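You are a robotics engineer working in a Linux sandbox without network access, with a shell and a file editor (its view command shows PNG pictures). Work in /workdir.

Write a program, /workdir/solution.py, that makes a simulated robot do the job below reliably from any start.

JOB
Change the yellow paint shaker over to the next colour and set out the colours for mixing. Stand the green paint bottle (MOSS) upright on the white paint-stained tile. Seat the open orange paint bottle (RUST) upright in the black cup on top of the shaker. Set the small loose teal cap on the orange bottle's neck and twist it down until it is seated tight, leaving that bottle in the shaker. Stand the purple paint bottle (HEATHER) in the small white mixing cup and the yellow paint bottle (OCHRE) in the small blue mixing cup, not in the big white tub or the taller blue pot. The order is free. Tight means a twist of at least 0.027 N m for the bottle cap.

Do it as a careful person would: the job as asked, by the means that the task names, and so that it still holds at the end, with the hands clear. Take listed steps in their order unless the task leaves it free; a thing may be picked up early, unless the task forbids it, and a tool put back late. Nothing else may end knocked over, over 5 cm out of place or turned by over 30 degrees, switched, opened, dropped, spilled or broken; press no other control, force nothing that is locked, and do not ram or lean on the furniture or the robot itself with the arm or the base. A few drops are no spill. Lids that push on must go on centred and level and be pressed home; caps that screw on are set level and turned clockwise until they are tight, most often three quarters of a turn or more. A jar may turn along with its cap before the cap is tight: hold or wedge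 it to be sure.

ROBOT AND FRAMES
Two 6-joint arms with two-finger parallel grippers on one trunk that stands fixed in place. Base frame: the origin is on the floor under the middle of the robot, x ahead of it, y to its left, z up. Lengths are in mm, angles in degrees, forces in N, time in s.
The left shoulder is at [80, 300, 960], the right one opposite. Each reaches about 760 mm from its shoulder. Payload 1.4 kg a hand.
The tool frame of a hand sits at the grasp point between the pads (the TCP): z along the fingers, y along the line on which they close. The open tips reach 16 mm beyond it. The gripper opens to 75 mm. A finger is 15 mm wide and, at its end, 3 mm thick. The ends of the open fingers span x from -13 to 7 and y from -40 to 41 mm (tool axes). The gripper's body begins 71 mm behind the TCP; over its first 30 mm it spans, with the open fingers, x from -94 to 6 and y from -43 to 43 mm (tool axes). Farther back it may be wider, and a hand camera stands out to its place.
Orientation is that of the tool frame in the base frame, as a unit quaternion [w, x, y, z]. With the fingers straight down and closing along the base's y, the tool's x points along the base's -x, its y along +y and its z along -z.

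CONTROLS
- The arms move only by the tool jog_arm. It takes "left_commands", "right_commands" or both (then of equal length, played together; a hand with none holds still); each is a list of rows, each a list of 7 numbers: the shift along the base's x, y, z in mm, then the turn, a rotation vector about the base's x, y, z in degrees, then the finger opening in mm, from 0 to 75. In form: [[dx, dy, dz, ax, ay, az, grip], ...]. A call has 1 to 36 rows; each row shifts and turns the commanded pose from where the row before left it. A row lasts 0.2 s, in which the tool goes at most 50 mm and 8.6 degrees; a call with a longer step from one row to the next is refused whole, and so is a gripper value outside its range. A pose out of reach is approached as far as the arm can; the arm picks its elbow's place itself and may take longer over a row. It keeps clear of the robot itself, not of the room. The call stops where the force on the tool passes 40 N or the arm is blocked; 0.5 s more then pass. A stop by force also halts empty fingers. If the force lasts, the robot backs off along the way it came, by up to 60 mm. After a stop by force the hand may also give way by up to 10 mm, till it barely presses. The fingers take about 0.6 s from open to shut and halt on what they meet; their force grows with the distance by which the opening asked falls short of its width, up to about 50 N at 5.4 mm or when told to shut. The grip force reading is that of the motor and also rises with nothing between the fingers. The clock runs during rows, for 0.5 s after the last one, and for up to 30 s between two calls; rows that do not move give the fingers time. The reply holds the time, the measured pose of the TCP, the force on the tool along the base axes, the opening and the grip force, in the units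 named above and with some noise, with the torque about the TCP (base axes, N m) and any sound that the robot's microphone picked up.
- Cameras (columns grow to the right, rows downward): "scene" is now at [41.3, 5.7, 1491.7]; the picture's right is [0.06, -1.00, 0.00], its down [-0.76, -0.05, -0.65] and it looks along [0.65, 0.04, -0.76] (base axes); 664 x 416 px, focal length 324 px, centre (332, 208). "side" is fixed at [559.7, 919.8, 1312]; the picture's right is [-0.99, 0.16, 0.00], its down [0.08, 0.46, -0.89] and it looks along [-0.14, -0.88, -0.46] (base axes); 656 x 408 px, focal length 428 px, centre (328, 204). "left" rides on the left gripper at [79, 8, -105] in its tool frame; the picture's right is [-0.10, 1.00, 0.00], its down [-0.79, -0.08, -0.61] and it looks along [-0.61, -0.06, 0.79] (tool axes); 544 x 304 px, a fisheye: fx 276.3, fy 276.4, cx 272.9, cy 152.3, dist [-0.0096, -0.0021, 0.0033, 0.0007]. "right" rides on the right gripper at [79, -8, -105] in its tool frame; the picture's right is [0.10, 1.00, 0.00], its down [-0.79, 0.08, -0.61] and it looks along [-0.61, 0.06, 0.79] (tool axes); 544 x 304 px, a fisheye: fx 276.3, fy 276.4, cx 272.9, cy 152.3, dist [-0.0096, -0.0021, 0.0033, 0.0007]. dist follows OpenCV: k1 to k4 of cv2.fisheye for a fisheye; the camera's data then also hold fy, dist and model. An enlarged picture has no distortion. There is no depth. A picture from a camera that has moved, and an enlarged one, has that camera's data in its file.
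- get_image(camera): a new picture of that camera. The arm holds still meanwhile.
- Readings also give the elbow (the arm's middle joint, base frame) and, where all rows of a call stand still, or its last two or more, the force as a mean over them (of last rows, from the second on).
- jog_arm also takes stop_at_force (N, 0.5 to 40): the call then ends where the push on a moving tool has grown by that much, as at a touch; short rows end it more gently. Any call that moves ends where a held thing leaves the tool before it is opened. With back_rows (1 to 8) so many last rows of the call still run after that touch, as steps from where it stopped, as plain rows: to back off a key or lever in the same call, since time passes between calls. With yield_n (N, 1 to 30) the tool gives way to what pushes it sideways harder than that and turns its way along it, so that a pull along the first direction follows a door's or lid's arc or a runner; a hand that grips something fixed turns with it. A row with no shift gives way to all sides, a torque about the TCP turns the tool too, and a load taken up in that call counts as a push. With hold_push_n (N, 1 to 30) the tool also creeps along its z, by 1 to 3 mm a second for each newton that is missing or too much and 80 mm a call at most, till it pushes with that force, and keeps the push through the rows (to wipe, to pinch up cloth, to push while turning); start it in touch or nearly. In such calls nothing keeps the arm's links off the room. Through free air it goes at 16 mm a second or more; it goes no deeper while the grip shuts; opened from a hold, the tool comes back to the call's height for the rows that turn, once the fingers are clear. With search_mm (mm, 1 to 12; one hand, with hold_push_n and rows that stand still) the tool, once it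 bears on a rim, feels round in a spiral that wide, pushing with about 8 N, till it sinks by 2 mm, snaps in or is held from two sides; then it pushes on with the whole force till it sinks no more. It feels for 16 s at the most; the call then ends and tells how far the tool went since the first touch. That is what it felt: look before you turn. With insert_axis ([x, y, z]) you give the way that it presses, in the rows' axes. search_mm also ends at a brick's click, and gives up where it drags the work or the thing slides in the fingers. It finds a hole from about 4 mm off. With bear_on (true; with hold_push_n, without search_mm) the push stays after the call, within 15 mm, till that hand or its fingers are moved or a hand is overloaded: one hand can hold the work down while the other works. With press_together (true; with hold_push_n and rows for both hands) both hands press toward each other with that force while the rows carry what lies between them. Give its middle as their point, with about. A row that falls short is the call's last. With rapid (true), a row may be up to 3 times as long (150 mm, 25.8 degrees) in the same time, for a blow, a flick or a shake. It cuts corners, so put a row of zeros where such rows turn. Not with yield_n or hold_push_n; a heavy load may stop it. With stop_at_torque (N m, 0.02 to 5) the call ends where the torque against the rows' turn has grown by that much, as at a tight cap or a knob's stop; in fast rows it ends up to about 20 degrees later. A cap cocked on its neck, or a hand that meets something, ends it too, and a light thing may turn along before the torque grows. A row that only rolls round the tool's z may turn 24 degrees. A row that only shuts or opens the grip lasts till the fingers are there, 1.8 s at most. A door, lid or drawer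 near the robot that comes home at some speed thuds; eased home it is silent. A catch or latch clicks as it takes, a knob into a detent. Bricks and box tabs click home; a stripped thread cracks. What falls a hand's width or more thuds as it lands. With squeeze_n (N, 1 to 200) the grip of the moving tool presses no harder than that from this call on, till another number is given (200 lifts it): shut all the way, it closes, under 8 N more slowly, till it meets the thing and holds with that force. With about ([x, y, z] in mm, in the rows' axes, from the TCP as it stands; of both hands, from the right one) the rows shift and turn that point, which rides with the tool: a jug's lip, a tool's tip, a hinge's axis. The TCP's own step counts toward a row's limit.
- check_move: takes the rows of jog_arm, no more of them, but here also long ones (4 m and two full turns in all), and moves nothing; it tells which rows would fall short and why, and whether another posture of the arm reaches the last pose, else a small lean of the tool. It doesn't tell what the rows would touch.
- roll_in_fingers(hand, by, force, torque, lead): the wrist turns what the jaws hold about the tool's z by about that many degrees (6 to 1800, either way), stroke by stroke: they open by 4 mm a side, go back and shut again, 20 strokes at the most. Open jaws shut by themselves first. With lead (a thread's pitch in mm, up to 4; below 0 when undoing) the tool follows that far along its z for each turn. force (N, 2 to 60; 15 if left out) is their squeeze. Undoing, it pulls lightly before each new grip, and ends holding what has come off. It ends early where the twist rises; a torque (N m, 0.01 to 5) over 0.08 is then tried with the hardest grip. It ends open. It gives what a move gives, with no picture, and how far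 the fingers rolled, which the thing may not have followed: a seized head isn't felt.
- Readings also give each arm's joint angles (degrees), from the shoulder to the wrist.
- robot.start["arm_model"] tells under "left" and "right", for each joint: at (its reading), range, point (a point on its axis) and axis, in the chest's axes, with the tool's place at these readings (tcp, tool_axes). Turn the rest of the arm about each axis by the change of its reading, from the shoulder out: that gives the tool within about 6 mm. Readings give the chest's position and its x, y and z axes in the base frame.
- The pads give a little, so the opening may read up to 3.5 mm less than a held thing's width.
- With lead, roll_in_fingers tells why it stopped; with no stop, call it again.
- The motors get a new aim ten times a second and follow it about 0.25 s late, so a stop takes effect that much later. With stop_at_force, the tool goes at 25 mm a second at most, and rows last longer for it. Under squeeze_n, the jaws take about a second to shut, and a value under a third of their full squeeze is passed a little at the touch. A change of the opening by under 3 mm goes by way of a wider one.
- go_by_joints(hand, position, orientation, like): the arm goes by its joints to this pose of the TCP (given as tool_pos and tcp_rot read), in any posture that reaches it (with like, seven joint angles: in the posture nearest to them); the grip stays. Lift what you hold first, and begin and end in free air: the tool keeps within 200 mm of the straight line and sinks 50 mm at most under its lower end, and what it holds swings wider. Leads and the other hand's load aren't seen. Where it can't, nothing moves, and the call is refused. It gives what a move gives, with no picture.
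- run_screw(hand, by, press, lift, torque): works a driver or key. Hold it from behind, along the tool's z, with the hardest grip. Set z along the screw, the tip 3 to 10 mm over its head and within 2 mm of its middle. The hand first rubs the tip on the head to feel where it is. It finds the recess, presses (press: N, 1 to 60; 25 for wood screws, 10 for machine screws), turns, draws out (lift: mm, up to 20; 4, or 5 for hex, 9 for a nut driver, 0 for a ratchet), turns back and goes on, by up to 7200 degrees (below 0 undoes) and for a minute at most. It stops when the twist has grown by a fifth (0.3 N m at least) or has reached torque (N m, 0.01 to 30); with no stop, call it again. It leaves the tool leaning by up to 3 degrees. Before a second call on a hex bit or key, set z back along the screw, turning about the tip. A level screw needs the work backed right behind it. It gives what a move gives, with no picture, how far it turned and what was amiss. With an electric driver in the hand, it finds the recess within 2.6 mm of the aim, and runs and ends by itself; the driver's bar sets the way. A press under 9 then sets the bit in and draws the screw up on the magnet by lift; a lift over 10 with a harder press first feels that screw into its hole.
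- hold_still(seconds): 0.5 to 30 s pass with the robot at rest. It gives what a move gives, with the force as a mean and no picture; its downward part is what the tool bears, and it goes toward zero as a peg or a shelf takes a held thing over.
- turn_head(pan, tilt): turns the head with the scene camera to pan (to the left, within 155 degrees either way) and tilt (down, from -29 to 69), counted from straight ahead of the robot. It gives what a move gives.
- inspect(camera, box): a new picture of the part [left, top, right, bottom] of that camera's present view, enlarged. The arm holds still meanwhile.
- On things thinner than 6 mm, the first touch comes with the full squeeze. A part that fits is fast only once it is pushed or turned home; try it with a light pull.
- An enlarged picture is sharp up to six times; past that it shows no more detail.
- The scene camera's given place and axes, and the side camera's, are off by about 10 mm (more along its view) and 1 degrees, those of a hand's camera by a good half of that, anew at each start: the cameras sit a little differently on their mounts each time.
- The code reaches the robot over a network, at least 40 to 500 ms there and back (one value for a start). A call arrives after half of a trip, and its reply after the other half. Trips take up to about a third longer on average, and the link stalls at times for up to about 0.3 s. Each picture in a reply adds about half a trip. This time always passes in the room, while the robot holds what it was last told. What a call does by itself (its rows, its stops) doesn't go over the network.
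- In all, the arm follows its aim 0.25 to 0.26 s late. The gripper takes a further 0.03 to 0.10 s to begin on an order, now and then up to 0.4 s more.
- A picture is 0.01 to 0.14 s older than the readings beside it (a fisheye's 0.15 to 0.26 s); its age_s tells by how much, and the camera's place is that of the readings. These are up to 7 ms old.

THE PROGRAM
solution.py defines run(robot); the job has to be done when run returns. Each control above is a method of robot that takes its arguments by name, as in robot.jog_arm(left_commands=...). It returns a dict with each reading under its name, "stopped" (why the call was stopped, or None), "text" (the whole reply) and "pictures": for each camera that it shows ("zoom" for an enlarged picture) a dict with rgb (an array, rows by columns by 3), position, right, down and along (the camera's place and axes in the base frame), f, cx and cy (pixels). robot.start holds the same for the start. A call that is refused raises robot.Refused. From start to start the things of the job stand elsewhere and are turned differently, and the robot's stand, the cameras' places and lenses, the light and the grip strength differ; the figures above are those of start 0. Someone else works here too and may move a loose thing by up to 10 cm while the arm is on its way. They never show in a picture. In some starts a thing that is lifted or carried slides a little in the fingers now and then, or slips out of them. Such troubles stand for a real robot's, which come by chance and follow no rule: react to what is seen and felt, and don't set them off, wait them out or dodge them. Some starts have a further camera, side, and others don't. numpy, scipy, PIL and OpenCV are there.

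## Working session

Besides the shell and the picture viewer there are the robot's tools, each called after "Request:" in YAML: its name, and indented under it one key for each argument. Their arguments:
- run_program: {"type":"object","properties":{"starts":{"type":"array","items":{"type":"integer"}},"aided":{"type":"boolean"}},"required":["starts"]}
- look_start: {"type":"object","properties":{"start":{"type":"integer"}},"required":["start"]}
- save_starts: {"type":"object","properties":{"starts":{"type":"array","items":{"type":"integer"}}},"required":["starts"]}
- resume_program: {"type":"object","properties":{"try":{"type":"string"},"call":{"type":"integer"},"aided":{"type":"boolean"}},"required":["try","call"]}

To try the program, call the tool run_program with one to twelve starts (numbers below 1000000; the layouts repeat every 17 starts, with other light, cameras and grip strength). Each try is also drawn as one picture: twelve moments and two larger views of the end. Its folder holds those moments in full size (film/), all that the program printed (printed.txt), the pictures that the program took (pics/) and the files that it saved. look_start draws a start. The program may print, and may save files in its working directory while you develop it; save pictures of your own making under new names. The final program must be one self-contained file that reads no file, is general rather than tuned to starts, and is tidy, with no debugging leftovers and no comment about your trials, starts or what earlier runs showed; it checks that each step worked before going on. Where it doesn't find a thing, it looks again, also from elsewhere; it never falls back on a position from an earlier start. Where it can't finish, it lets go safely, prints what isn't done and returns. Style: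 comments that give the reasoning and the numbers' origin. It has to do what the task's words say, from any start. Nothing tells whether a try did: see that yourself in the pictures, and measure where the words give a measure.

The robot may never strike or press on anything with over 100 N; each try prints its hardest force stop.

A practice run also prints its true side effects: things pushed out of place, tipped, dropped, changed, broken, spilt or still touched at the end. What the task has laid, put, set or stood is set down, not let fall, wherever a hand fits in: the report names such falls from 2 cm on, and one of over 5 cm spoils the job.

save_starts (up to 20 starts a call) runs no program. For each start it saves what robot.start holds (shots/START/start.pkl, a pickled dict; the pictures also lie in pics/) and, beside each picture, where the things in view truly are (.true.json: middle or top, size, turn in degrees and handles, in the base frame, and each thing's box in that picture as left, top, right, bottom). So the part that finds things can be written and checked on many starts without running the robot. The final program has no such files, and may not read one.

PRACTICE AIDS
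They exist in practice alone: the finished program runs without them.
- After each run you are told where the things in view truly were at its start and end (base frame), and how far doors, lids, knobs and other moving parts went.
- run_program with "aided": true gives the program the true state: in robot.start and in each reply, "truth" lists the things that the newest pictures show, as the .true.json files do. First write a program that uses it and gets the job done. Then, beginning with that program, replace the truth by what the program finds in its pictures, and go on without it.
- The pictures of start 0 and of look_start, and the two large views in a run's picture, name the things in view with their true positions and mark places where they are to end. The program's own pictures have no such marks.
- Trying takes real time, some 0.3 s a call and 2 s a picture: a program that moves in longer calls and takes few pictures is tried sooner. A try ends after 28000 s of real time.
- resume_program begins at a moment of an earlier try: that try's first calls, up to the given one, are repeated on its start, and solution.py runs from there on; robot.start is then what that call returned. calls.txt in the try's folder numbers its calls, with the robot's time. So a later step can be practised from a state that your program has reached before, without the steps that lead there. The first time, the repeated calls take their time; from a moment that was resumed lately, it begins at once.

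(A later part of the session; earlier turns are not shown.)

```bash
cd /workdir && ls && wc -l src/*.py && cat build.sh && cat src/dev.py && cat src/a_geometry.py src/b_pictures.py
```

```text
__pycache__
armfit.pkl
build.sh
cal006.pkl
calls.py
cupz.py
ed.py
ev.py
exp
exp_drop.py
found008.pkl
inhand.pkl
mont.py
n.sh
old
pic.py
pics
replay.py
runs
shots
slides.py
solution.py
src
start0
t_agree.py
t_cal.py
t_carry.py
t_col.py
t_conf.py
t_data.py
t_dbg.py
t_dump.py
t_find.py
t_hull.py
t_hull2.py
t_inhand.py
t_job.py
t_joint.py
t_lie.py
t_model.py
t_model2.py
t_plan.py
t_pred.py
t_prof.py
t_prof2.py
t_scale.py
t_settle.py
t_settle2.py
t_trail.py
t_trail2.py
t_trail3.py
t_tw.py
t_two.py
tr.py
truth.py
v
vw.py
world.py
   112 src/a_geometry.py
   203 src/b_pictures.py
   313 src/c_shapes.py
   287 src/d_arm.py
    45 src/dev.py
   232 src/e_rig.py
   207 src/f_scene.py
   163 src/g_planner.py
   414 src/h_job.py
  1976 total
#!/bin/bash
# usage: build.sh [experiment file]   (development build, with recording)
cd /workdir; cat src/[a-z]_*.py $1 src/dev.py > solution.py; python3 -m py_compile solution.py

import pickle as _pickle, time as _time, traceback as _tb
np.set_printoptions(suppress=True, linewidth=220, precision=2)
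_REC = []; _SEEN = set()
def trace(*a):
    t = next((r['time_s'] for _, _, r in reversed(_REC) if isinstance(r, dict) and 'time_s' in r), 0)
    n = sum(1 for c, _, r in _REC if c == 'inspect')
    with open('notes.txt', 'a') as f:
        print(f'[{len(_REC)} {t:.0f}s]', ' '.join(' '.join((f'{x:.2f}' if isinstance(x, float) else str(x)).split()) for x in a), file=f)
class Recorder:
    def __init__(s, robot):
        s._r = robot; s.start = robot.start; s.Refused = robot.Refused; s._old = []
        if globals().get('RESUME') and 'replay' not in vars(robot):
            import sys; sys.path.insert(0, '/workdir'); import replay
            s.start, old = replay.load(RESUME[0]); s._old = old[:RESUME[1]]; s._withpic = replay.withpic
    def __getattr__(s, name):
        def f(**k):
            try:
                if len(_REC) < len(s._old):
                    c, _, r = s._old[len(_REC)]; assert c == name, ('diverged', len(_REC), c, name)
                    if isinstance(r, str): raise s.Refused(r)
                    r = s._withpic(0, 0, r)
                else: r = getattr(s._r, name)(**k)
            except s.Refused as e:
                _REC.append((name, k, str(e))); trace('REFUSED', name, e); raise
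            _REC.append((name, k, {**r, 'pictures': {n: {a: b for a, b in p.items() if a != 'rgb'} for n, p in r['pictures'].items()}}))
            if 'truth' in r and name == 'inspect':
                t = r['truth']; t = t['things'] if isinstance(t, dict) else t
                now = [f"{x['name'].split()[-1]}{[int(c) for c in x['centre']]}t{x['tilt']}y{x['yaw']:.0f}".replace(' ', '') for x in t if x['name'] in ('paint bottle', 'bottle cap', 'mixing cup', 'palette tile', 'paint shaker') and 'centre' in x]
                new = [x for x in now if x not in _SEEN]; _SEEN.update(now)
                if new: trace('   TRUTH', *new)
            for key in r:
                if 'sound' in key or 'heard' in key or 'short' in key: trace('REPLY', key, r[key])
            if r.get('stopped'): trace('STOPPED', r['stopped'])
            return r
        return f
_run = run
def run(robot):
    R = Recorder(robot)
    try: _run(R)
    except Exception: trace(_tb.format_exc()); raise
    finally:
        if 'replay' not in vars(robot):
            slim = [(c, k, {**r, 'pictures': {n: {a: b for a, b in p.items() if a != 'rgb'} for n, p in r['pictures'].items()}} if isinstance(r, dict) else r) for c, k, r in _REC]
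            _pickle.dump((R.start, slim), open('rec.pkl', 'wb'))
"""Change the paint shaker over to RUST and set the other colours out for mixing.

Units are mm, degrees, N and s. A pose is a 4 x 4 matrix in the base frame.
"""
from collections import namedtuple
from contextlib import suppress
from copy import copy
from functools import cached_property, partial
from itertools import combinations, groupby, islice, product
from operator import itemgetter

import cv2
import numpy as np
from scipy.ndimage import binary_erosion, gaussian_filter1d, grey_closing, maximum_filter1d
from scipy.spatial import ConvexHull, Delaunay, KDTree
from scipy.spatial.transform import Rotation

# The bench top is the level from which all heights are counted. The calibration
# moves cameras and arms to agree with it, so the figure is only a first guess.
BENCH = 800.0
UP = np.array([0.0, 0.0, 1.0])
first = itemgetter(0)


class Setback(Exception):
    """A step did not work; the job takes a fresh look and tries again."""


# ---------------------------------------------------------------- geometry

def turn(vector):
    return Rotation.from_rotvec(vector, degrees=True).as_matrix()


def turn_vector(matrix):
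    return Rotation.from_matrix(matrix).as_rotvec(degrees=True)


def unit(v):
    return v / np.linalg.norm(v, axis=-1, keepdims=True)


def make_pose(position, rotation=np.eye(3)):
    position = np.asarray(position, float)
    pose = np.zeros(np.broadcast_shapes(position.shape[:-1], rotation.shape[:-2]) + (4, 4))
    pose[..., :3, :3], pose[..., :3, 3], pose[..., 3, 3] = rotation, position, 1
    return pose


def nudge(six):
    """The pose for a small shift and turn."""
    return make_pose(six[:3], turn(six[3:6]))


def shifted(pose, by):
    return make_pose(by) @ pose


def turned_about(pose, point, vector):
    return make_pose(point, turn(vector)) @ make_pose(-np.asarray(point)) @ pose


def transform(pose, points):
    return np.asarray(points) @ pose[:3, :3].T + pose[:3, 3]


def seen_from(pose, points):
    return (np.asarray(points) - pose[:3, 3]) @ pose[:3, :3]


def hand_axes(yaw, pitch):
    """Tool axes with level jaws: the fingers lean by pitch from straight down, toward yaw."""
    return turn([0, 0, yaw]) @ turn([0, -pitch, 0]) @ np.diag([-1.0, 1.0, -1.0])


def tilt_of(pose, axis=UP):
    return np.degrees(np.arccos(np.clip(pose[:3, 2] @ axis, -1, 1)))


def stood_like(pose, target):
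    """A pose with its origin and z axis on the target's, turned no more than that takes."""
    axis = unit(np.cross(pose[:3, 2], target[:3, 2]) + 1e-12)
    return make_pose(target[:3, 3], turn(axis * tilt_of(pose, target[:3, 2])) @ pose[:3, :3])


def grid(xs, ys, zs=(0,)):
    return np.array(np.meshgrid(xs, ys, zs, indexing="ij"), float).reshape(3, -1).T


def around(reach, step):
    """Level shifts of up to `reach` to all sides."""
    steps = np.arange(-reach, reach + 0.1, step)
    return grid(steps, steps)


def solve(residuals, spread, rounds=4, outlier=2.5):
    """Robust Gauss-Newton for parameters that are a priori 0 +- spread.

    The residuals come in standard deviations; those beyond `outlier` lose
    their weight. Returns the parameters and their covariance.
    """
    spread = np.asarray(spread, float)
    y, eye = np.zeros(len(spread)), np.eye(len(spread))
    for k in range(rounds):
        r = residuals(y * spread)
        jacobian = np.array([residuals((y + 1e-4 * e) * spread) - r for e in eye]).T / 1e-4
        scale = max(outlier, 3 * np.median(np.abs(r))) if k < rounds - 1 else outlier
        weighted = jacobian.T / (1 + (r / scale) ** 2)
        normal = weighted @ jacobian + eye
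        y -= np.linalg.solve(normal, weighted @ r + y)
    return y * spread, np.linalg.inv(normal) * np.outer(spread, spread)


# ---------------------------------------------------------------- pictures

def told_pose(picture):
    axes = np.array([picture["right"], picture["down"], picture["along"]]).T
    return make_pose(picture["position"], Rotation.from_matrix(axes).as_matrix())


# Each colour's log(red / green) + i log(green / blue) once the wood is balanced, from
# washed out by gloss to full: read off the things in head and hand pictures.
COLOURS = {"teal": (-0.13 + 0.02j, -0.46 - 0.08j), "blue": (-0.1 - 0.08j, -0.42 - 0.29j),
           "green": (-0.02 + 0.35j, -0.12 + 0.6j), "orange": (0.5 + 0.48j, 0.69 + 0.74j),
           "purple": (0.33 - 0.15j, 0.41 - 0.43j), "yellow": (0.3 + 0.62j, 0.37 + 0.93j),
           "white": (0.02 + 0j, 0.14 + 0.17j), "wood": (0.21 + 0.28j, 0.27 + 0.37j),
           "mat": (0.6 - 0.3j, 0.9 - 0.48j)}
COLOUR_NAMES = [*COLOURS, "black"]


class View:
    """An enlarged, hence undistorted, picture with the best known pose of its camera."""

    def __init__(self, picture, camera):
        self.camera, self.rgb, self.f = camera, picture["rgb"], picture["f"]
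        self.centre = np.array([picture["cx"], picture["cy"]]) - 0.5
        self.pose = self.told = told_pose(picture)
        self.gain = np.ones(3)
        self.screens = []  # the robot's own parts as they stood, each a (Solid, pose)

    @property
    def eye(self):
        return self.pose[:3, 3]

    @cached_property
    def tones(self):
        """Log colours, in which a shadow shifts all three alike; the offset tames dark noise."""
        return np.log(cv2.GaussianBlur((self.rgb * self.gain).astype(np.float32), (0, 0), 0.7) + 12)

    @cached_property
    def colours(self):
        red, green, blue = cv2.split(self.tones)
        hue = red - green + 1j * (green - blue)
        nearest = np.argmin([abs(hue - pale - np.clip(((hue - pale) / (full - pale)).real, 0, 1) * (full - pale))
                             for pale, full in COLOURS.values()], axis=0)
        dull = np.isin(nearest, [COLOUR_NAMES.index("white"), COLOUR_NAMES.index("wood")])
        return np.where(dull & (green < np.log(72)), COLOUR_NAMES.index("black"), nearest).astype(np.uint8)

    def colours_at(self, pixels):
        u, v = np.moveaxis(np.clip(pixels + 0.5, 0, np.array(self.rgb.shape[1::-1]) - 1).astype(int), -1, 0)
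        return self.colours[v, u]

    def shows(self, points, screens=()):
        """Which points lie in the picture with no part of the robot, nor a further screen, before them."""
        return self.contains(self.project(points), 3) & ~screened(points, self.eye, [*self.screens, *screens])

    def project(self, points):
        local = seen_from(self.pose, points)
        return self.centre + self.f * local[..., :2] / np.maximum(local[..., 2:], 1.0)

    def rays(self, pixels):
        """Directions in the camera's own axes."""
        flat = (np.asarray(pixels, float) - self.centre) / self.f
        return np.concatenate([flat, np.ones_like(flat[..., :1])], -1)

    def hit(self, pixels, height):
        return meet_level(self.pose, self.rays(pixels), height)

    def contains(self, pixels, border=1):
        size = np.array(self.rgb.shape[1::-1])
        return ((pixels >= border) & (pixels <= size - 1 - border)).all(-1)


def screened(points, eye, screens):
    """Which points one of the screens, each a body and its pose, hides from the eye."""
    hidden = np.zeros(points.shape[:-1], bool)
    for body, pose in screens:
        local, local_eye = seen_from(pose, points), seen_from(pose, eye)
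        near = np.linalg.norm(np.cross(body.middle - local, unit(local_eye - local)), axis=-1) < body.size
        if near.any():
            hidden[near] |= body.hides(local[near], local_eye)
    return hidden


def stitch(views):
    """Join equal enlargements from one camera pose; the first is top left, the last bottom right."""
    whole = views[0]
    size = (whole.centre - views[-1].centre + whole.rgb.shape[1::-1]).astype(int)
    rgb = np.zeros((size[1], size[0], 3), np.uint8)
    for view in views:
        cv2.warpAffine(view.rgb, np.c_[np.eye(2), whole.centre - view.centre], size, rgb,
                       cv2.INTER_LINEAR, cv2.BORDER_TRANSPARENT)
    whole.rgb = rgb
    return whole


def meet_level(camera, rays, height):
    """Where rays, given in a camera's axes, meet a level plane."""
    rays = rays @ camera[:3, :3].T
    return camera[:3, 3] + rays * ((height - camera[2, 3]) / rays[..., 2])[..., None]


class GrainMap:
    """The bench's wood grain and the cutting mat's grid, seen from above at 1 mm a pixel.

    A hand camera's picture laid over this map tells where the hand truly is,
    which the motors' readings do only to a centimetre and several degrees.
    """

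    CORNER, SIZE = np.array([200, -700]), (800, 1450)
    MAT_THICKNESS = 2.0  # from the mat's parallax against the wood

    def __init__(self, view):
        cells = np.moveaxis(np.indices(self.SIZE), 0, -1) + self.CORNER
        self.points = np.dstack([cells, np.full(self.SIZE, BENCH)])
        self.camera = view.pose
        seen, *layers = self.from_above(view)
        self.grain, self.wood, self.mat = (layer * seen for layer in layers)

    def from_above(self, view):
        pixels = view.project(self.points).astype(np.float32)
        rgb = cv2.remap(cv2.GaussianBlur(view.rgb, (0, 0), 0.6), pixels, None, cv2.INTER_LINEAR)
        # A band-pass of the log brightness, scaled to equal contrast, ignores shadows.
        grain = np.log(rgb.sum(2, dtype=np.float32) + 20)
        grain = cv2.GaussianBlur(grain, (0, 0), 0.8) - cv2.GaussianBlur(grain, (0, 0), 3.5)
        grain /= np.sqrt(cv2.GaussianBlur(grain * grain, (0, 0), 5) + 2e-5)
        hue, saturation, value = cv2.split(cv2.cvtColor(cv2.blur(rgb, (3, 3)), cv2.COLOR_RGB2HSV))
        wood = (hue > 5) & (hue < 24) & (saturation > 45) & (saturation < 165) & (value > 65)
        mat = (hue > 150) & (hue < 176) & (saturation > 100) & (value > 80)
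        return view.contains(pixels, 7), grain, wood, mat

    def match(self, view, reach, half, count):
        """Seek about `count` patches of the view in the map, up to `reach` mm off.

        Returns for each its ray in the view, its true place and a 2 x 2 weight:
        grain fixes a patch far better across its lines than along them.
        """
        seen, grain, wood, mat = self.from_above(view)
        pixel_length = ((self.points - view.eye) ** 2).sum(2) / (view.eye[2] - BENCH) / view.f
        usable = seen & (wood | mat) & (self.wood | self.mat) & (pixel_length < 3)
        usable = cv2.blur(usable.astype(np.float32), (2 * half + 1,) * 2) > 0.97
        wide = half + reach
        usable[:wide] = usable[-wide:] = usable[:, :wide] = usable[:, -wide:] = False
        stride = max(6, int(np.sqrt(usable.sum() / count)))
        cells, found, weights = [], [], []
        for i, j in np.argwhere(usable[::stride, ::stride]) * stride:
            score = cv2.matchTemplate(self.grain[i - wide:i + wide + 1, j - wide:j + wide + 1],
                                      grain[i - half:i + half + 1, j - half:j + half + 1],
                                      cv2.TM_CCOEFF_NORMED)
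            a, b = np.unravel_index(score.argmax(), score.shape)
            if score[a, b] < 0.35 or min(a, b) == 0 or max(a, b) == 2 * reach:
                continue
            s = score[a - 1:a + 2, b - 1:b + 2].astype(float)
            skew = (s[0, 2] + s[2, 0] - s[0, 0] - s[2, 2]) / 4
            bend = np.array([[2 * s[1, 1] - s[0, 1] - s[2, 1], skew],
                             [skew, 2 * s[1, 1] - s[1, 0] - s[1, 2]]])
            if np.linalg.det(bend) < 1e-5:
                continue
            peak = np.linalg.solve(bend, [(s[2, 1] - s[0, 1]) / 2, (s[1, 2] - s[1, 0]) / 2])
            cell = (i + a - reach, j + b - reach)
            cells.append(self.points[i, j])
            found.append([*(self.CORNER + cell + peak), BENCH, self.mat[cell]])
            # 0.15 is the scatter that is left when a picture's pose is fitted freely.
            weights.append(np.linalg.cholesky(bend / (1.03 - s[1, 1])).T / 0.15)
        if len(found) < 15:
            return None
        found = np.array(found)
        map_rays = transform(np.linalg.inv(self.camera), found[:, :3])
        places = meet_level(self.camera, map_rays, BENCH + self.MAT_THICKNESS * found[:, 3])
        return view.rays(view.project(cells)), places, np.array(weights)

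    def register(self, view, pivot, spread, reaches, tolerance=3):
        """Correct the view's pose, which may be off by `spread` (mm, degrees) about `pivot`.

        Returns the matches that agree within `tolerance` standard deviations, or None, with the pose as it was.
        """
        before = view.pose

        def camera(x):
            return shifted(turned_about(before, pivot, x[3:]), x[:3])

        for reach in reaches:
            matches = self.match(view, reach, 18 if reach > 5 else 12, 150)
            if matches is None:
                break
            if reach > 10:  # a wide search also finds look-alikes of a patch
                guess = meet_level(view.pose, matches[0], BENCH)[:, :2]
                _, agree = cv2.findHomography(guess, matches[1][:, :2].copy(), cv2.RANSAC, 3.0)
                if agree is None or agree.sum() < 15:
                    break
                matches = [m[agree.ravel() > 0] for m in matches]
            x, _ = solve(lambda x: grain_misfit(camera(x), *matches).ravel(), np.repeat(spread, 3), 6)
            view.pose = camera(x)
        else:
            agree = np.abs(grain_misfit(view.pose, *matches)).max(1) < tolerance
            if agree.sum() >= 20 and agree.mean() > 0.6:
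                return [m[agree] for m in matches]
        view.pose = before
        return None


def grain_misfit(camera, rays, places, weights):
    miss = meet_level(camera, rays, places[:, 2]) - places
    return np.einsum("nij,nj->ni", weights, miss[:, :2])
```

```bash
cd /workdir && cat src/c_shapes.py src/d_arm.py
```

```text
# ---------------------------------------------------------------- shapes

class Shape:
    """A thing turned on a lathe: nodes of (height, radius, colour up to the next node).

    The nodes run from the middle of the foot, up the outside, to the axis again.
    """

    # Likeness plus agreement (see below): the true things come to 1.3 or more in good light,
    # the best look-alikes on the bench to 0.95.
    CONVINCING = 1.05

    def __init__(self, *nodes, hollow=False):
        self.nodes, self.hollow = nodes, hollow
        self.z, self.r = np.array([node[:2] for node in nodes], float).T
        self.colours = np.array([COLOUR_NAMES.index(node[2]) for node in nodes[:-1]])
        self.normals = unit(np.c_[np.diff(self.z), -np.diff(self.r)])  # (outward, up)
        self.lengths = np.hypot(np.diff(self.z), np.diff(self.r))
        self.height, self.radius = self.z.max(), self.r.max()
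        self.middle, self.size = UP * self.height / 2, np.hypot(self.height / 2, self.radius)
        self.skin, self.cloud = self.sample(self.radius / 4), self.sample(4.0)[0]

    def raised(self, by):
        return [(z + by, *rest) for z, *rest in self.nodes[1:]]

    def spots(self, k, along, angles):
        """Points on the k-th band, at a fraction along it and an angle round the axis."""
        along, angles = np.broadcast_arrays(along, angles)
        z, r = (v[k] + along.ravel() * (v[k + 1] - v[k]) for v in (self.z, self.r))
        return np.c_[r * np.cos(angles.ravel()), r * np.sin(angles.ravel()), z]

    def sample(self, step):
        """Evenly spread points of the surface, with their normals and colours."""
        points, bands = [], []
        for k, length in enumerate(self.lengths):
            for along in evenly(length / step):
                radius = self.r[k] + along * (self.r[k + 1] - self.r[k])
                points.append(self.spots(k, along, 2 * np.pi * evenly(2 * np.pi * radius / step)))
                bands += [k] * len(points[-1])
        points, normals = np.vstack(points), self.normals[bands]
        return points, np.c_[unit(points[:, :2]) * normals[:, :1], normals[:, 1]], self.colours[bands]

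    def hides(self, points, eye):
        """Whether the shape stands between each point and the eye."""
        sight = unit(eye - points)
        start = np.maximum(1.0, ((self.middle - points) * sight).sum(1, keepdims=True) - self.size)
        steps = start + np.arange(0, 2 * self.size, 0.5)
        probes = points[:, None] + sight[:, None] * steps[..., None]
        top = self.z.argmax() + 1
        depth = np.interp(probes[..., 2], self.z[1:top], self.r[1:top], -1, -1) - np.hypot(*probes.T[:2]).T
        return ((depth > 0.1) & (depth < (1.2 if self.hollow else np.inf))).any(1)

    def face(self, eye):
        """The skin's points that an eye sees, their colours and their shares of the sight."""
        points, normals, colours = self.skin
        share = (normals * unit(eye - points)).sum(1)
        seen = share > 0.3
        seen[seen] = ~self.hides(points[seen], eye)
        return points[seen], colours[seen], share[seen]

    def edges(self, eye):
        """The outline and the borders between colours that an eye sees.

        Returns points, directions along the edge, and the colours to the edge's
        left and right as the eye sees it (-1 for whatever lies behind).
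        """
        heading, distance = np.arctan2(eye[1], eye[0]), np.hypot(*eye[:2])
        outward, up = self.normals.T
        # A band faces the eye within this angle of the heading, or beyond it on a cup's inside.
        cosine = (self.r[:-1] - up * (eye[2] - self.z[:-1]) / (outward + 1e-9)) / distance
        limit, step, found = np.arccos(np.clip(cosine, -1, 1)), np.sqrt(self.radius) / 3, []

        def faces(k, angles):
            return (np.abs(angles) < limit[k]) == (outward[k] >= 0)

        for k, length in enumerate(self.lengths):
            for side in (-1, 1) if abs(cosine[k]) < 1 and outward[k] > 0 else ():
                along = evenly(length / step)
                points, onward = (self.spots(k, along + d, heading + side * limit[k]) for d in (0, side))
                found.append((points, unit(onward - points), [self.colours[k], -1]))
            if k > 0:
                angles = 2 * np.pi * (evenly(2 * np.pi * self.r[k] / step) - 0.5)
                sides = np.where([faces(k, angles), faces(k - 1, angles)], self.colours[[k, k - 1], None], -1).T
                border = sides[:, 0] != sides[:, 1]
                points, sides = self.spots(k, 0, heading + angles[border]), sides[border]
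                found.append((points, np.cross(UP, points) / self.r[k], sides))
        points, directions = (np.vstack([part[i] for part in found]) for i in (0, 1))
        sides = np.vstack([np.broadcast_to(part[2], (len(part[0]), 2)) for part in found])
        seen = ~self.hides(points, eye)
        return points[seen], directions[seen], sides[seen]


class Tile:
    """The square tile; it answers the same questions as a Shape."""

    height, radius, size, hollow = 6.5, 49.3, 71.0, False
    middle, cloud = UP * height / 2, around(50, 5) + height * UP
    colours = [COLOUR_NAMES.index("white")]
    CONVINCING = 1.35  # a corner of the white wall comes to 1.27

    def hides(self, points, eye):
        return np.zeros(len(points), bool)

    def face(self, eye):
        points = self.cloud[np.abs(self.cloud[:, :2]).max(1) == 45]  # the stains lie farther in
        return points, np.repeat(self.colours, len(points)), np.ones(len(points))

    def edges(self, eye):
        """The top's rim. On the near sides it borders on the tile's own flank, so no colour marks it."""
        found = []
        for outward, along in product(np.array([[1, 0, 0], [0, 1, 0], [-1, 0, 0], [0, -1, 0]]), range(-45, 46, 5)):
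            direction = np.cross(UP, outward)
            found.append((self.radius * outward + self.height * UP + along * direction, direction,
                          [self.colours[0] if eye @ outward < self.radius else -1, -1]))
        return tuple(map(np.array, zip(*found)))


def evenly(count):
    """The middles of about `count` equal parts of 0..1."""
    count = max(1, round(count))
    return (np.arange(count) + 0.5) / count


# The profiles are measured in side-on pictures from a calibrated hand camera.
CAP = Shape((0, 0, "teal"), (0, 8.6, "teal"), (9.6, 8.65, "teal"), (13.5, 5.5, "teal"), (21.9, 4.15, "teal"),
            (21.9, 0))
CAP_SEAT = 51.0  # the height of a tight cap's rim over the bottle's foot
THREAD_PITCH = 2.0  # a loose cap stands that much higher, and is tight after one turn
SHAKER = Shape((2.8, 0, "yellow"), (2.8, 49.9, "yellow"), (34.5, 47.1, "yellow"), (56, 30.2, "yellow"),
               (56, 8, "black"), (60, 8, "black"), (60, 17.7, "black"), (71.3, 20.8, "black"),
               (73.2, 18.8, "black"), (73.2, 0))
SHAKER_FLOOR, CUP_FLOOR = 66.0, 3.0


def bottle_shape(colour, capped):
    body = [(0, 0, colour), (0, 11, colour), (1.5, 12.2, colour), (3.5, 12.5, "white"), (6.5, 12.6, colour),
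            (10, 12.7, "white"), (18.2, 12.7, "black"), (21.3, 12.4, colour), (41.3, 12.3, "white"),
            (45, 12.15, "white"), (48.7, 10.3, "white")]
    nozzle = [(50.5, 6.5, "white"), (55.3, 6.6, "white"), (55.3, 3.9, "white"), (68.6, 1.5, "white"), (68.6, 0)]
    return Shape(*body, *(CAP.raised(CAP_SEAT) if capped else nozzle))


def cup_shape(colour):
    return Shape((0, 0, colour), (0, 18.4, colour), (42.3, 23.8, colour), (42.3, 22.7, colour),
                 (CUP_FLOOR, 17.4, colour), (CUP_FLOOR, 0), hollow=True)


def height_of(shape, pose):
    """Of a shape's lowest point, over the bench."""
    return transform(pose, shape.cloud)[:, 2].min() - BENCH


def resting(shape, heading, tilt):
    """The pose of a shape that leans by `tilt` toward `heading` and rests on the level of the origin."""
    rotation = turn([0, 0, heading]) @ turn([0, tilt, 0])
    return make_pose(-UP * min(0, (shape.cloud @ rotation[2]).min()), rotation)


class Solid:
    """A convex part of the robot."""

    def __init__(self, corners):
        corners = np.array(corners, float)
        self.middle = corners.mean(0)
        self.size = np.linalg.norm(corners - self.middle, axis=1).max()
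        self.planes = np.unique(ConvexHull(corners).equations.round(5), axis=0)
        on = np.abs(self.heights(corners)) < 0.01
        self.rim = np.vstack([np.linspace(corners[a], corners[b], 2 + int(np.linalg.norm(corners[a] - corners[b]) / 8))
                              for a, b in combinations(range(len(corners)), 2) if (on[a] & on[b]).sum() >= 2])

    @classmethod
    def box(cls, *spans):
        return cls(list(product(*spans)))

    def heights(self, points):
        return points @ self.planes[:, :3].T + self.planes[:, 3]

    def distances(self, points):
        """Never more than the true distances; below zero inside."""
        return self.heights(points).max(-1)

    def hides(self, points, eye):
        """Whether the line from each point to the eye is, somewhere, behind all the faces."""
        near, far = self.heights(points), self.heights(eye)
        crossing = near / (near - far + 1e-9)
        enters = np.where(near >= far, crossing, 0).max(-1, initial=0.01)
        return (enters < np.where(near < far, crossing, 1).min(-1, initial=0.9)) & (far.max() > 20)


# ---------------------------------------------------------------- finding shapes in pictures

def edge_probes(shape, pose, view, screens=()):
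    """The edges that the view should show: points, pixels, pixels a mm to their right, colours."""
    points, directions, sides = shape.edges(seen_from(pose, view.eye))
    seen = view.shows(transform(pose, points), screens)
    placed = transform(pose, points[seen])
    pixels = view.project(placed)
    along = unit(view.project(transform(pose, (points + 0.1 * directions)[seen])) - pixels)
    scale = view.f / seen_from(view.pose, placed)[:, 2:]
    return points[seen], pixels, along[:, ::-1] * [-1, 1] * scale, sides[seen]


def share_in_sight(shape, pose, view, screens=()):
    points, _, share = shape.face(seen_from(pose, view.eye))
    return share @ view.shows(transform(pose, points), screens) / share.sum()


def colour_share(shape, colour, pose, view, screens):
    """Of the surface in sight that should have this colour, the share that has it."""
    points, colours, _ = shape.face(seen_from(pose, view.eye))
    points = transform(pose, points)
    points = points[(colours == COLOUR_NAMES.index(colour)) & view.shows(points, screens)]
    return (view.colours_at(view.project(points)) == COLOUR_NAMES.index(colour)).sum() / max(len(points), 1)


def likeness(shape, pose, view, shifts=np.zeros((1, 3)), screens=()):
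    """For each shift of the pose, up to 1: the shape's colours are there, and end where it ends."""
    points, colours, share = shape.face(seen_from(pose, view.eye))
    points = transform(pose, points)
    share = share * view.shows(points, screens) / share.sum()
    rim, _, right, sides = edge_probes(shape, pose, view, screens)
    outline = (sides < 0).sum(1) == 1
    if share.sum() < 0.15 or outline.sum() < 8:
        return np.zeros(len(shifts))
    inside = (view.colours_at(view.project(points + shifts[:, None])) == colours) @ share / share.sum()
    beyond = view.project(transform(pose, rim) + shifts[:, None]) + right * np.where(sides[:, 1:] < 0, 3, -3)
    return inside - 0.7 * (view.colours_at(beyond) == sides.max(1))[:, outline].mean(1)


def find_edges(shape, pose, view, reach, screens=(), by_colour=True):
    """Seek each edge up to `reach` mm to its sides.

    Returns what edge_probes does, but for the colours: how far to the right the edge was found, or NaN.
    """
    points, pixels, right, sides = edge_probes(shape, pose, view, screens)
    if len(points) == 0:
        return points, pixels, right, np.zeros(0)
    step = np.clip(0.4 / np.linalg.norm(right, axis=1).mean(), 0.05, 0.3)
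    aside = round(2.5 / step)  # gloss discolours the last millimetre or two before an outline
    across = np.arange(-round(reach / step) - aside, round(reach / step) + aside + 1) * step
    lines = (pixels[:, None] + right[:, None] * across[:, None]).astype(np.float32)
    rgb = np.exp(cv2.remap(view.tones, lines, None, cv2.INTER_LINEAR))
    strength = np.linalg.norm(gaussian_filter1d(rgb, 2, axis=1, order=1), axis=2)
    strength *= (strength >= np.roll(strength, 1, 1)) & (strength >= np.roll(strength, -1, 1))
    strength, colours = strength[:, aside:-aside], view.colours_at(lines)
    for side, sign in ((sides[:, :1], 1), (sides[:, 1:], -1)) if by_colour else ():
        count = np.cumsum(colours == side, axis=1)  # each colour must be on its own side
        excess = sign * (2 * count[:, aside:-aside] - count[:, :-2 * aside] - count[:, 2 * aside:]) / aside
        strength *= np.where(side < 0, sides.max(1, keepdims=True) >= 0, np.clip(4 * excess - 0.6, 0, 1))
    return points, pixels, right, np.where(strength.max(1) > 0.8, across[aside + strength.argmax(1)], np.nan)


def agreement(shape, pose, view, screens=()):
    """The share of the shape's edges that the view shows within 0.65 mm; by chance under a third."""
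    *_, misses = find_edges(shape, pose, view, 2.0, screens, False)
    return (np.abs(misses) < 0.65).sum() / max(len(misses), 20)


def fit_shape(shape, pose, view, spread, screens, reaches=(5, 3, 1.5, 1), frame=None):
    """Move a pose until the shape's edges lie on those in the view. Returns the evidence for it, and the pose.

    `spread` tells how far it may be off, as shifts and turns in the axes of `frame`. From afar
    the colours tell the edges apart; within 1 mm any edge will do, also one in deep shade.
    """
    frame = make_pose(transform(pose, shape.middle)) if frame is None else frame
    free = np.flatnonzero(spread)
    local = np.linalg.inv(frame) @ pose

    def moved(x):
        return frame @ nudge(x @ np.eye(6)[free]) @ local

    def residuals(x):
        misses = ((view.project(transform(moved(x), points)) - pixels) * right).sum(1) / (right ** 2).sum(1) - found
        return misses[np.isfinite(misses)] / 0.2  # mm by which an edge and the profiles are uncertain

    for reach in reaches:
        points, pixels, right, found = find_edges(shape, pose, view, reach, screens, reach > 1)
        if np.isfinite(found).sum() < 10:
            break
        pose = moved(solve(residuals, np.array(spread, float)[free], 6, 1.5 * reach)[0])
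    return likeness(shape, pose, view, screens=screens)[0] + agreement(shape, pose, view, screens), pose


def find_in_hand(shape, was, hand, view, screens):
    """Find a shape between flat pads, where it can only slide along them and swing."""
    fits = [fit_shape(shape, was, view, [0.5] * 6, screens, (1, 1), hand)]
    if fits[0][0] < 1.45:
        slides = grid(np.arange(-16, 17, 2), [0], np.arange(-16, 17, 2)) @ hand[:3, :3].T
        guesses = []
        for swing in range(-60, 61, 10):
            pose = turned_about(was, transform(hand, [0, 0, 8]), swing * hand[:3, 1])
< truncated lines 294-321 >
...ars' play to
    # either side, and the wrist's sag when the hand sticks out level.
    PLAY = np.array([0.15, 0.04, 0.01, 0.02, 0.05, 0.03])
    WRIST_SAG = 0.6
    # Measured by moving single joints: how far each comes to rest behind its aim.
    TRAIL = np.array([0.22, 0.6, 0.36, 0.4, 0.28, 0.28])
    # How far the six joint zeros, the camera's mount and the shoulder's mount may be off.
    ERROR_SPREAD = np.r_[2, 1, 0.4, 2.5, 2.5, 2.5, 6, 6, 8, 0.5, 0.5, 0.5, 1, 1.5, 2, 0.3, 1, 0.1]

    # The hand's parts in tool axes, carved from its outlines in head pictures. A finger
    # is a wedge, given from its inner face outward.
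    TIP = 16
    FINGER = np.vstack([grid([6.5, -6.5], [0, 3], [TIP]), (6.5, 27, -48), grid([-94], [0, 27], [-52]),
                        grid([6.5, -94], [0, 27], [-68])])
    FINGERS = {1: Solid(FINGER), -1: Solid(FINGER * [1, -1, 1])}
    HAND = [Solid.box((-94, 6), (-43, 43), (-108, -62)), Solid.box((-76, -12), (-32, 32), (-200, -108)),
            Solid.box((-14, 70), (-14, 14), (-130, -114)), Solid.box((68, 103), (-24, 24), (-138, -104))]
    WRIST, FOREARM = Solid.box((-40, 40), (-40, 40), (-35, 110)), Solid.box((-260, 35), (-40, 40), (-70, 35))

    def __init__(self, rig, side):
        self.rig, self.side = rig, side
        self.outward = 1 if side == "left" else -1
        start = rig.robot.start
        model = start["arm_model"][side]
        at, self.limits, points, axes = (np.array(model[k], float)[self.JOINTS]
                                         for k in ("at", "range", "point", "axis"))
        # The links, each in its own axes; with all of them level the tool points down.
        points = np.vstack([points, model["tcp"]]) + start["chest position"]
        points[4] = points[5] = points[5] + axes[5] * ((points[4] - points[5]) @ axes[5])
        self.shoulder = points[0]
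        self.links = [r.T @ (b - a) for r, a, b in zip(self.link_axes(at), points, points[1:])]
        self.mount = np.linalg.inv(self.read_pose(at)) @ told_pose(start["pictures"][side])
        self.error, self.doubt = 0 * self.ERROR_SPREAD, np.diag(self.ERROR_SPREAD ** 2)
        self.angles, self.learnt_at, self.slack = at, at, np.zeros(6)
        self.note(start)
        self.aim, self.opening = self.angles.copy(), 75.0
        self.twist_stop = False  # whether the last move ended on a torque that was asked for
        self.load = self.grasp = None  # the thing held, and its pose in the tool frame

    # -- kinematics

    def link_axes(self, q):
        def about(axis, angle):
            return turn(np.multiply.outer(angle, np.eye(3)[axis]))

        q = np.moveaxis(np.asarray(q), -1, 0)
        swing = about(2, -self.outward * q[0])
        wrist = swing @ about(1, q[1] + q[2] + q[3] - 180)
        lean = wrist @ about(0, self.outward * (q[4] - 90))
        return [swing, swing @ about(1, q[1]), swing @ about(1, q[1] + q[2] - 90), wrist, lean,
                lean @ about(2, self.outward * q[5]) @ hand_axes(0, 0)]

    def link_poses(self, q):
        """Each link's axes at its far end; the last is the tool."""
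        place, poses = self.shoulder, []
        for axes, link in zip(self.link_axes(q), self.links):
            place = place + axes @ link
            poses.append(make_pose(place, axes))
        return poses

    def read_pose(self, q):
        """The tool pose that the robot would report at these joint angles."""
        return self.link_poses(q)[-1]

    def read_angles(self, pose):
        """The inverse of read_pose with the elbow up; NaN out of reach."""
        axes = pose[..., :3, :3]
        wrist = pose[..., :3, 3] - axes @ self.links[5] - self.shoulder
        swing = np.degrees(np.arctan2(wrist[..., 1], wrist[..., 0]))
        m = turn(np.multiply.outer(-swing, UP)) @ axes @ hand_axes(0, 0)
        pitch = np.arctan2(m[..., 0, 2], m[..., 2, 2])
        lean, roll = -np.arcsin(m[..., 1, 2]), np.arctan2(m[..., 1, 0], m[..., 1, 1])
        # In the arm's plane a vector is z + i x, so that a joint multiplies by exp(i angle).
        base, upper, fore, short = (link[2] + 1j * link[0] for link in self.links[:4])
        span = wrist[..., 2] + 1j * np.hypot(wrist[..., 0], wrist[..., 1]) - base - short * np.exp(1j * pitch)
        cosine = (abs(span) ** 2 - abs(upper) ** 2 - abs(fore) ** 2) / (2 * abs(upper * fore))
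        elbow = np.arccos(np.where(abs(cosine) <= 1, cosine, np.nan)) - np.angle(fore / upper)
        with np.errstate(invalid="ignore"):
            lift = np.angle(span / (upper + fore * np.exp(1j * elbow)))
        lift, elbow, pitch, lean, roll = np.degrees([lift, elbow, pitch, lean, roll])
        return np.stack([-self.outward * swing, lift, elbow + 90, pitch - lift - elbow + 90,
                         self.outward * lean + 90, self.outward * roll], -1)

    def sag(self, q):
        """The two wrist joints give under the hand's weight."""
        sag = np.zeros_like(q)
        pitch, lean = np.radians(180 - q[..., 1:4].sum(-1)), np.radians(q[..., 4] - 90)
        sag[..., 3] = self.WRIST_SAG * np.sin(pitch)
        sag[..., 4] = -self.WRIST_SAG * np.sin(lean) * np.cos(pitch)
        return sag

    def stand(self, error):
        return make_pose(self.shoulder) @ nudge(error[12:]) @ make_pose(-self.shoulder)

    def modelled_pose(self, q, error):
        return self.stand(error) @ self.read_pose(q + error[:6] + self.sag(q))

    def camera_mount(self, error):
        return shifted(turned_about(self.mount, self.mount[:3, 3], error[9:12]), error[6:9])

    def pose_at(self, q):
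        return self.modelled_pose(q, self.error)

    @property
    def pose(self):
        """Where the tool truly is."""
        return self.pose_at(self.angles + self.slack)

    @property
    def load_pose(self):
        return self.pose @ self.grasp

    def camera_pose(self, error):
        return self.modelled_pose(self.angles + self.slack, error) @ self.camera_mount(error)

    def learn(self, point, seen, noise):
        """A Kalman step on the errors: the hand's camera puts at `seen` what truly is at `point`."""
        local = seen_from(self.camera_pose(self.error), seen)
        slopes = np.array([transform(self.camera_pose(self.error + step), local) - seen
                           for step in 0.01 * np.eye(len(self.error))]).T / 0.01
        # What the model lacks differs from posture to posture, by several mm between distant ones.
        self.doubt[12:15, 12:15] += (0.4 + 0.03 * np.abs(self.angles - self.learnt_at).max()) ** 2 * np.eye(3)
        self.learnt_at = self.angles
        gain = self.doubt @ slopes.T @ np.linalg.inv(slopes @ self.doubt @ slopes.T + noise)
        self.error = self.error + gain @ (point - seen)
        self.doubt = self.doubt - gain @ slopes @ self.doubt

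    def angles_for(self, pose):
        """The joint angles, play aside, that truly bring the tool to a pose."""
        q = self.read_angles(np.linalg.inv(self.stand(self.error)) @ pose) - self.error[:6]
        return q - self.sag(q - self.sag(q))

    def parts(self, q=None, gap=None):
        """The fingers, hand, wrist and forearm, each with its true pose, as they stand or would."""
        q, gap = self.angles + self.slack if q is None else q, self.gap if gap is None else gap
        *_, forearm, wrist, _, tool = self.stand(self.error) @ self.link_poses(q + self.error[:6] + self.sag(q))
        return ([(finger, tool @ make_pose([0, side * gap / 2, 0])) for side, finger in self.FINGERS.items()]
                + [(solid, tool) for solid in self.HAND] + [(self.WRIST, wrist), (self.FOREARM, forearm)])

    def leeway(self, q):
        """Degrees to the nearest joint limit; a straight elbow counts as one."""
        straight = 90 - np.degrees(np.arctan2(self.links[2][0], self.links[2][2]))
        room = np.minimum(q - self.limits[:, 0], self.limits[:, 1] - q).min(-1)
        return np.nan_to_num(np.minimum(room, (q[..., 2] - straight - 12) / 1.5), nan=-99)

    # -- motion

    def note(self, reply):
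        """Take in new readings. The angles come in tenths of a degree, too coarse
        at arm's length, so they are trimmed to agree with the tool's position."""
        q = np.array(reply[self.side + "_joint angles"], float)[self.JOINTS]
        miss = reply[self.side + "_tool_pos"] - self.read_pose(q)[:3, 3]
        self.pass_through(q + np.linalg.pinv(self.jacobian(q)[:3], 0.03) @ miss)
        self.gap = reply[self.side + "_finger_gap"]
        self.force = np.array(reply[self.side + "_force"])

    def pass_through(self, q):
        """A link follows its motor only once the gear's play is taken up."""
        self.slack = np.clip(self.slack - (q - self.angles), -self.PLAY, self.PLAY)
        self.angles = q

    def jacobian(self, q):
        """The tool's shift and turn for a degree of each joint."""
        here, moved = self.read_pose(q), self.read_pose(q + 0.01 * np.eye(6))
        return np.c_[moved[:, :3, 3] - here[:3, 3], turn_vector(moved[:, :3, :3] @ here[:3, :3].T)].T / 0.01

    def send(self, aims, **options):
        """Play a list of joint aims, one to a row."""
        for k in range(0, len(aims), 36):
            poses = self.read_pose(np.vstack([self.aim, aims[k:k + 36]]))
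            turns = turn_vector(poses[1:, :3, :3] @ poses[:-1, :3, :3].transpose(0, 2, 1))
            rows = np.c_[np.diff(poses[:, :3, 3], axis=0), turns, np.full(len(turns), self.opening)]
            reply = self.rig.call("jog_arm", **{self.side + "_commands": rows.tolist()}, **options)
            self.aim = np.array(aims[k:k + 36][-1])
            self.twist_stop = "torque grew" in (reply["stopped"] or "")
            if reply["stopped"]:
                for arm in self.rig.arms:  # after a stop both arms are aimed at where they stand
                    arm.aim = arm.angles.copy()
                if self.twist_stop:
                    return
                raise Setback(f"the {self.side} arm {reply['stopped']}")
            if np.linalg.norm(poses[-1, :3, 3] - reply[self.side + "_tool_pos"]) > 22:  # friction leaves up to 14
                raise Setback(f"the {self.side} arm fell short")

    def rows_along(self, path, step):
        """Cut a path through joint angles into rows of `step` mm, slower at both ends."""
        path = np.array(path)
        fine = np.vstack([np.linspace(a, b, 20, endpoint=False) for a, b in zip(path, path[1:])] + [path[-1]])
        poses = self.read_pose(fine)
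        shifts = np.linalg.norm(np.diff(poses[:, :3, 3], axis=0), axis=1)
        turns = np.linalg.norm(turn_vector(poses[1:, :3, :3] @ poses[:-1, :3, :3].transpose(0, 2, 1)), axis=1)
        rows = np.r_[0, np.cumsum(np.maximum(shifts / step, turns / 6.5) + 1e-9)]
        speed = np.ones(int(np.ceil(rows[-1])) + 2)
        speed[0], speed[-2:] = 0.5, (0.7, 0.3)
        marks = np.cumsum(speed) / speed.sum() * rows[-1]
        return np.array([np.interp(marks, rows, joint) for joint in fine.T]).T

    def follow(self, path, step=30.0):
        self.play(self.rows_along([self.angles + self.slack, *path], step))

    def play(self, rows, **options):
        """Go through joint angles, one to a row, each joint aimed ahead by what it trails."""
        start = self.angles + self.slack
        lead = np.clip((self.aim - self.angles) / self.TRAIL, -1, 1)
        slack, aims = self.slack, []
        for row, move in zip(rows, np.diff(np.vstack([start, rows]), axis=0)):
            lead = np.clip(lead + move / 0.1, -1, 1)
            slack = np.clip(slack - move / 0.1 * self.PLAY, -self.PLAY, self.PLAY)
            aims.append(row - slack + lead * self.TRAIL)
        for row in rows[:-3]:
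            self.pass_through(row)
        goal = rows[-1] - slack
        self.send(aims if options else [*aims, *self.eased(aims[-1], goal)], **options)
        if len(rows) >= 8 and not options:
            self.infer_aim(goal, 0.25 * (np.abs(lead) == 1))

    def infer_aim(self, wanted, trust):
        """The robot never tells its aim, and the sum of all rows drifts. Where the joints end shows it."""
        self.aim = self.aim + trust * np.clip(self.angles - wanted, -self.TRAIL, self.TRAIL)

    @staticmethod
    def eased(aim, goal):
        """Two last aims: a joint left straining against its friction would slip on later."""
        return [aim, goal + 0.3 * (aim - goal)]

    def line_to(self, goal, start=None):
        """Joint angles along the straight line to a pose."""
        start = self.pose if start is None else start
        shift = goal[:3, 3] - start[:3, 3]
        swing = turn_vector(goal[:3, :3] @ start[:3, :3].T)
        count = 2 + int(max(np.linalg.norm(shift) / 12, np.linalg.norm(swing) / 6))
        part = np.linspace(0, 1, count)[1:, None]
        return self.angles_for(make_pose(start[:3, 3] + part * shift, turn(part * swing) @ start[:3, :3]))

    def glide(self, goal, step=10.0):
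        path = self.line_to(goal)
        if self.leeway(path).min() < 0.5:
            raise Setback(f"the {self.side} arm cannot reach along that line")
        self.follow(path, step)

    def settle(self, goal, within=(0.8, 1.2), tries=10):
        """Trim the tool's place until it is `within` (sideways, in height) of the goal.

        The joints stick and then jump by 0.1 to 0.4 degrees, so only those that have
        something to gain are moved.
        """
        for k in range(tries + 1):
            pose = self.pose
            miss = np.r_[goal[:3, 3] - pose[:3, 3], turn_vector(goal[:3, :3] @ pose[:3, :3].T)]
            if np.hypot(*miss[:2]) < within[0] and abs(miss[2]) < within[1] and np.abs(miss[3:]).max() < 1.2:
                return True
            if k == tries:
                return False
            weight = 1 / np.array([within[0], within[0], within[1], 0.9, 0.9, 0.9])
            move = fewest_joints(self.jacobian(self.angles) * weight[:, None], miss * weight)
            way, before = np.sign(move), self.angles
            slack = np.where(way == 0, self.slack, -way * self.PLAY)
            wanted = before + move + self.slack - slack
            aim = wanted + np.where(way == 0, 0.5 * (self.aim - before), way * self.TRAIL)
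            self.send([aim, *self.eased(aim, wanted)])
            self.infer_aim(wanted, 0.6 * np.abs(way))

    def set_jaws(self, opening, squeeze=200):
        self.opening = opening
        self.send([self.aim] * 2, squeeze_n=squeeze)


def fewest_joints(jacobian, miss):
    """The joint moves that best remove a miss, when each joint moved adds its own scatter."""
    best, best_cost = None, np.inf
    for choice in range(1, 64):
        used = (choice >> np.arange(6)) % 2 == 1
        part = jacobian[:, used]
        move = np.zeros(6)
        move[used] = np.linalg.solve(part.T @ part + 0.05 * np.eye(used.sum()), part.T @ miss)
        cost = ((jacobian @ move - miss) ** 2).sum() + ((0.1 * part) ** 2).sum()
        if cost < best_cost:
            best, best_cost = move, cost
    return best
```

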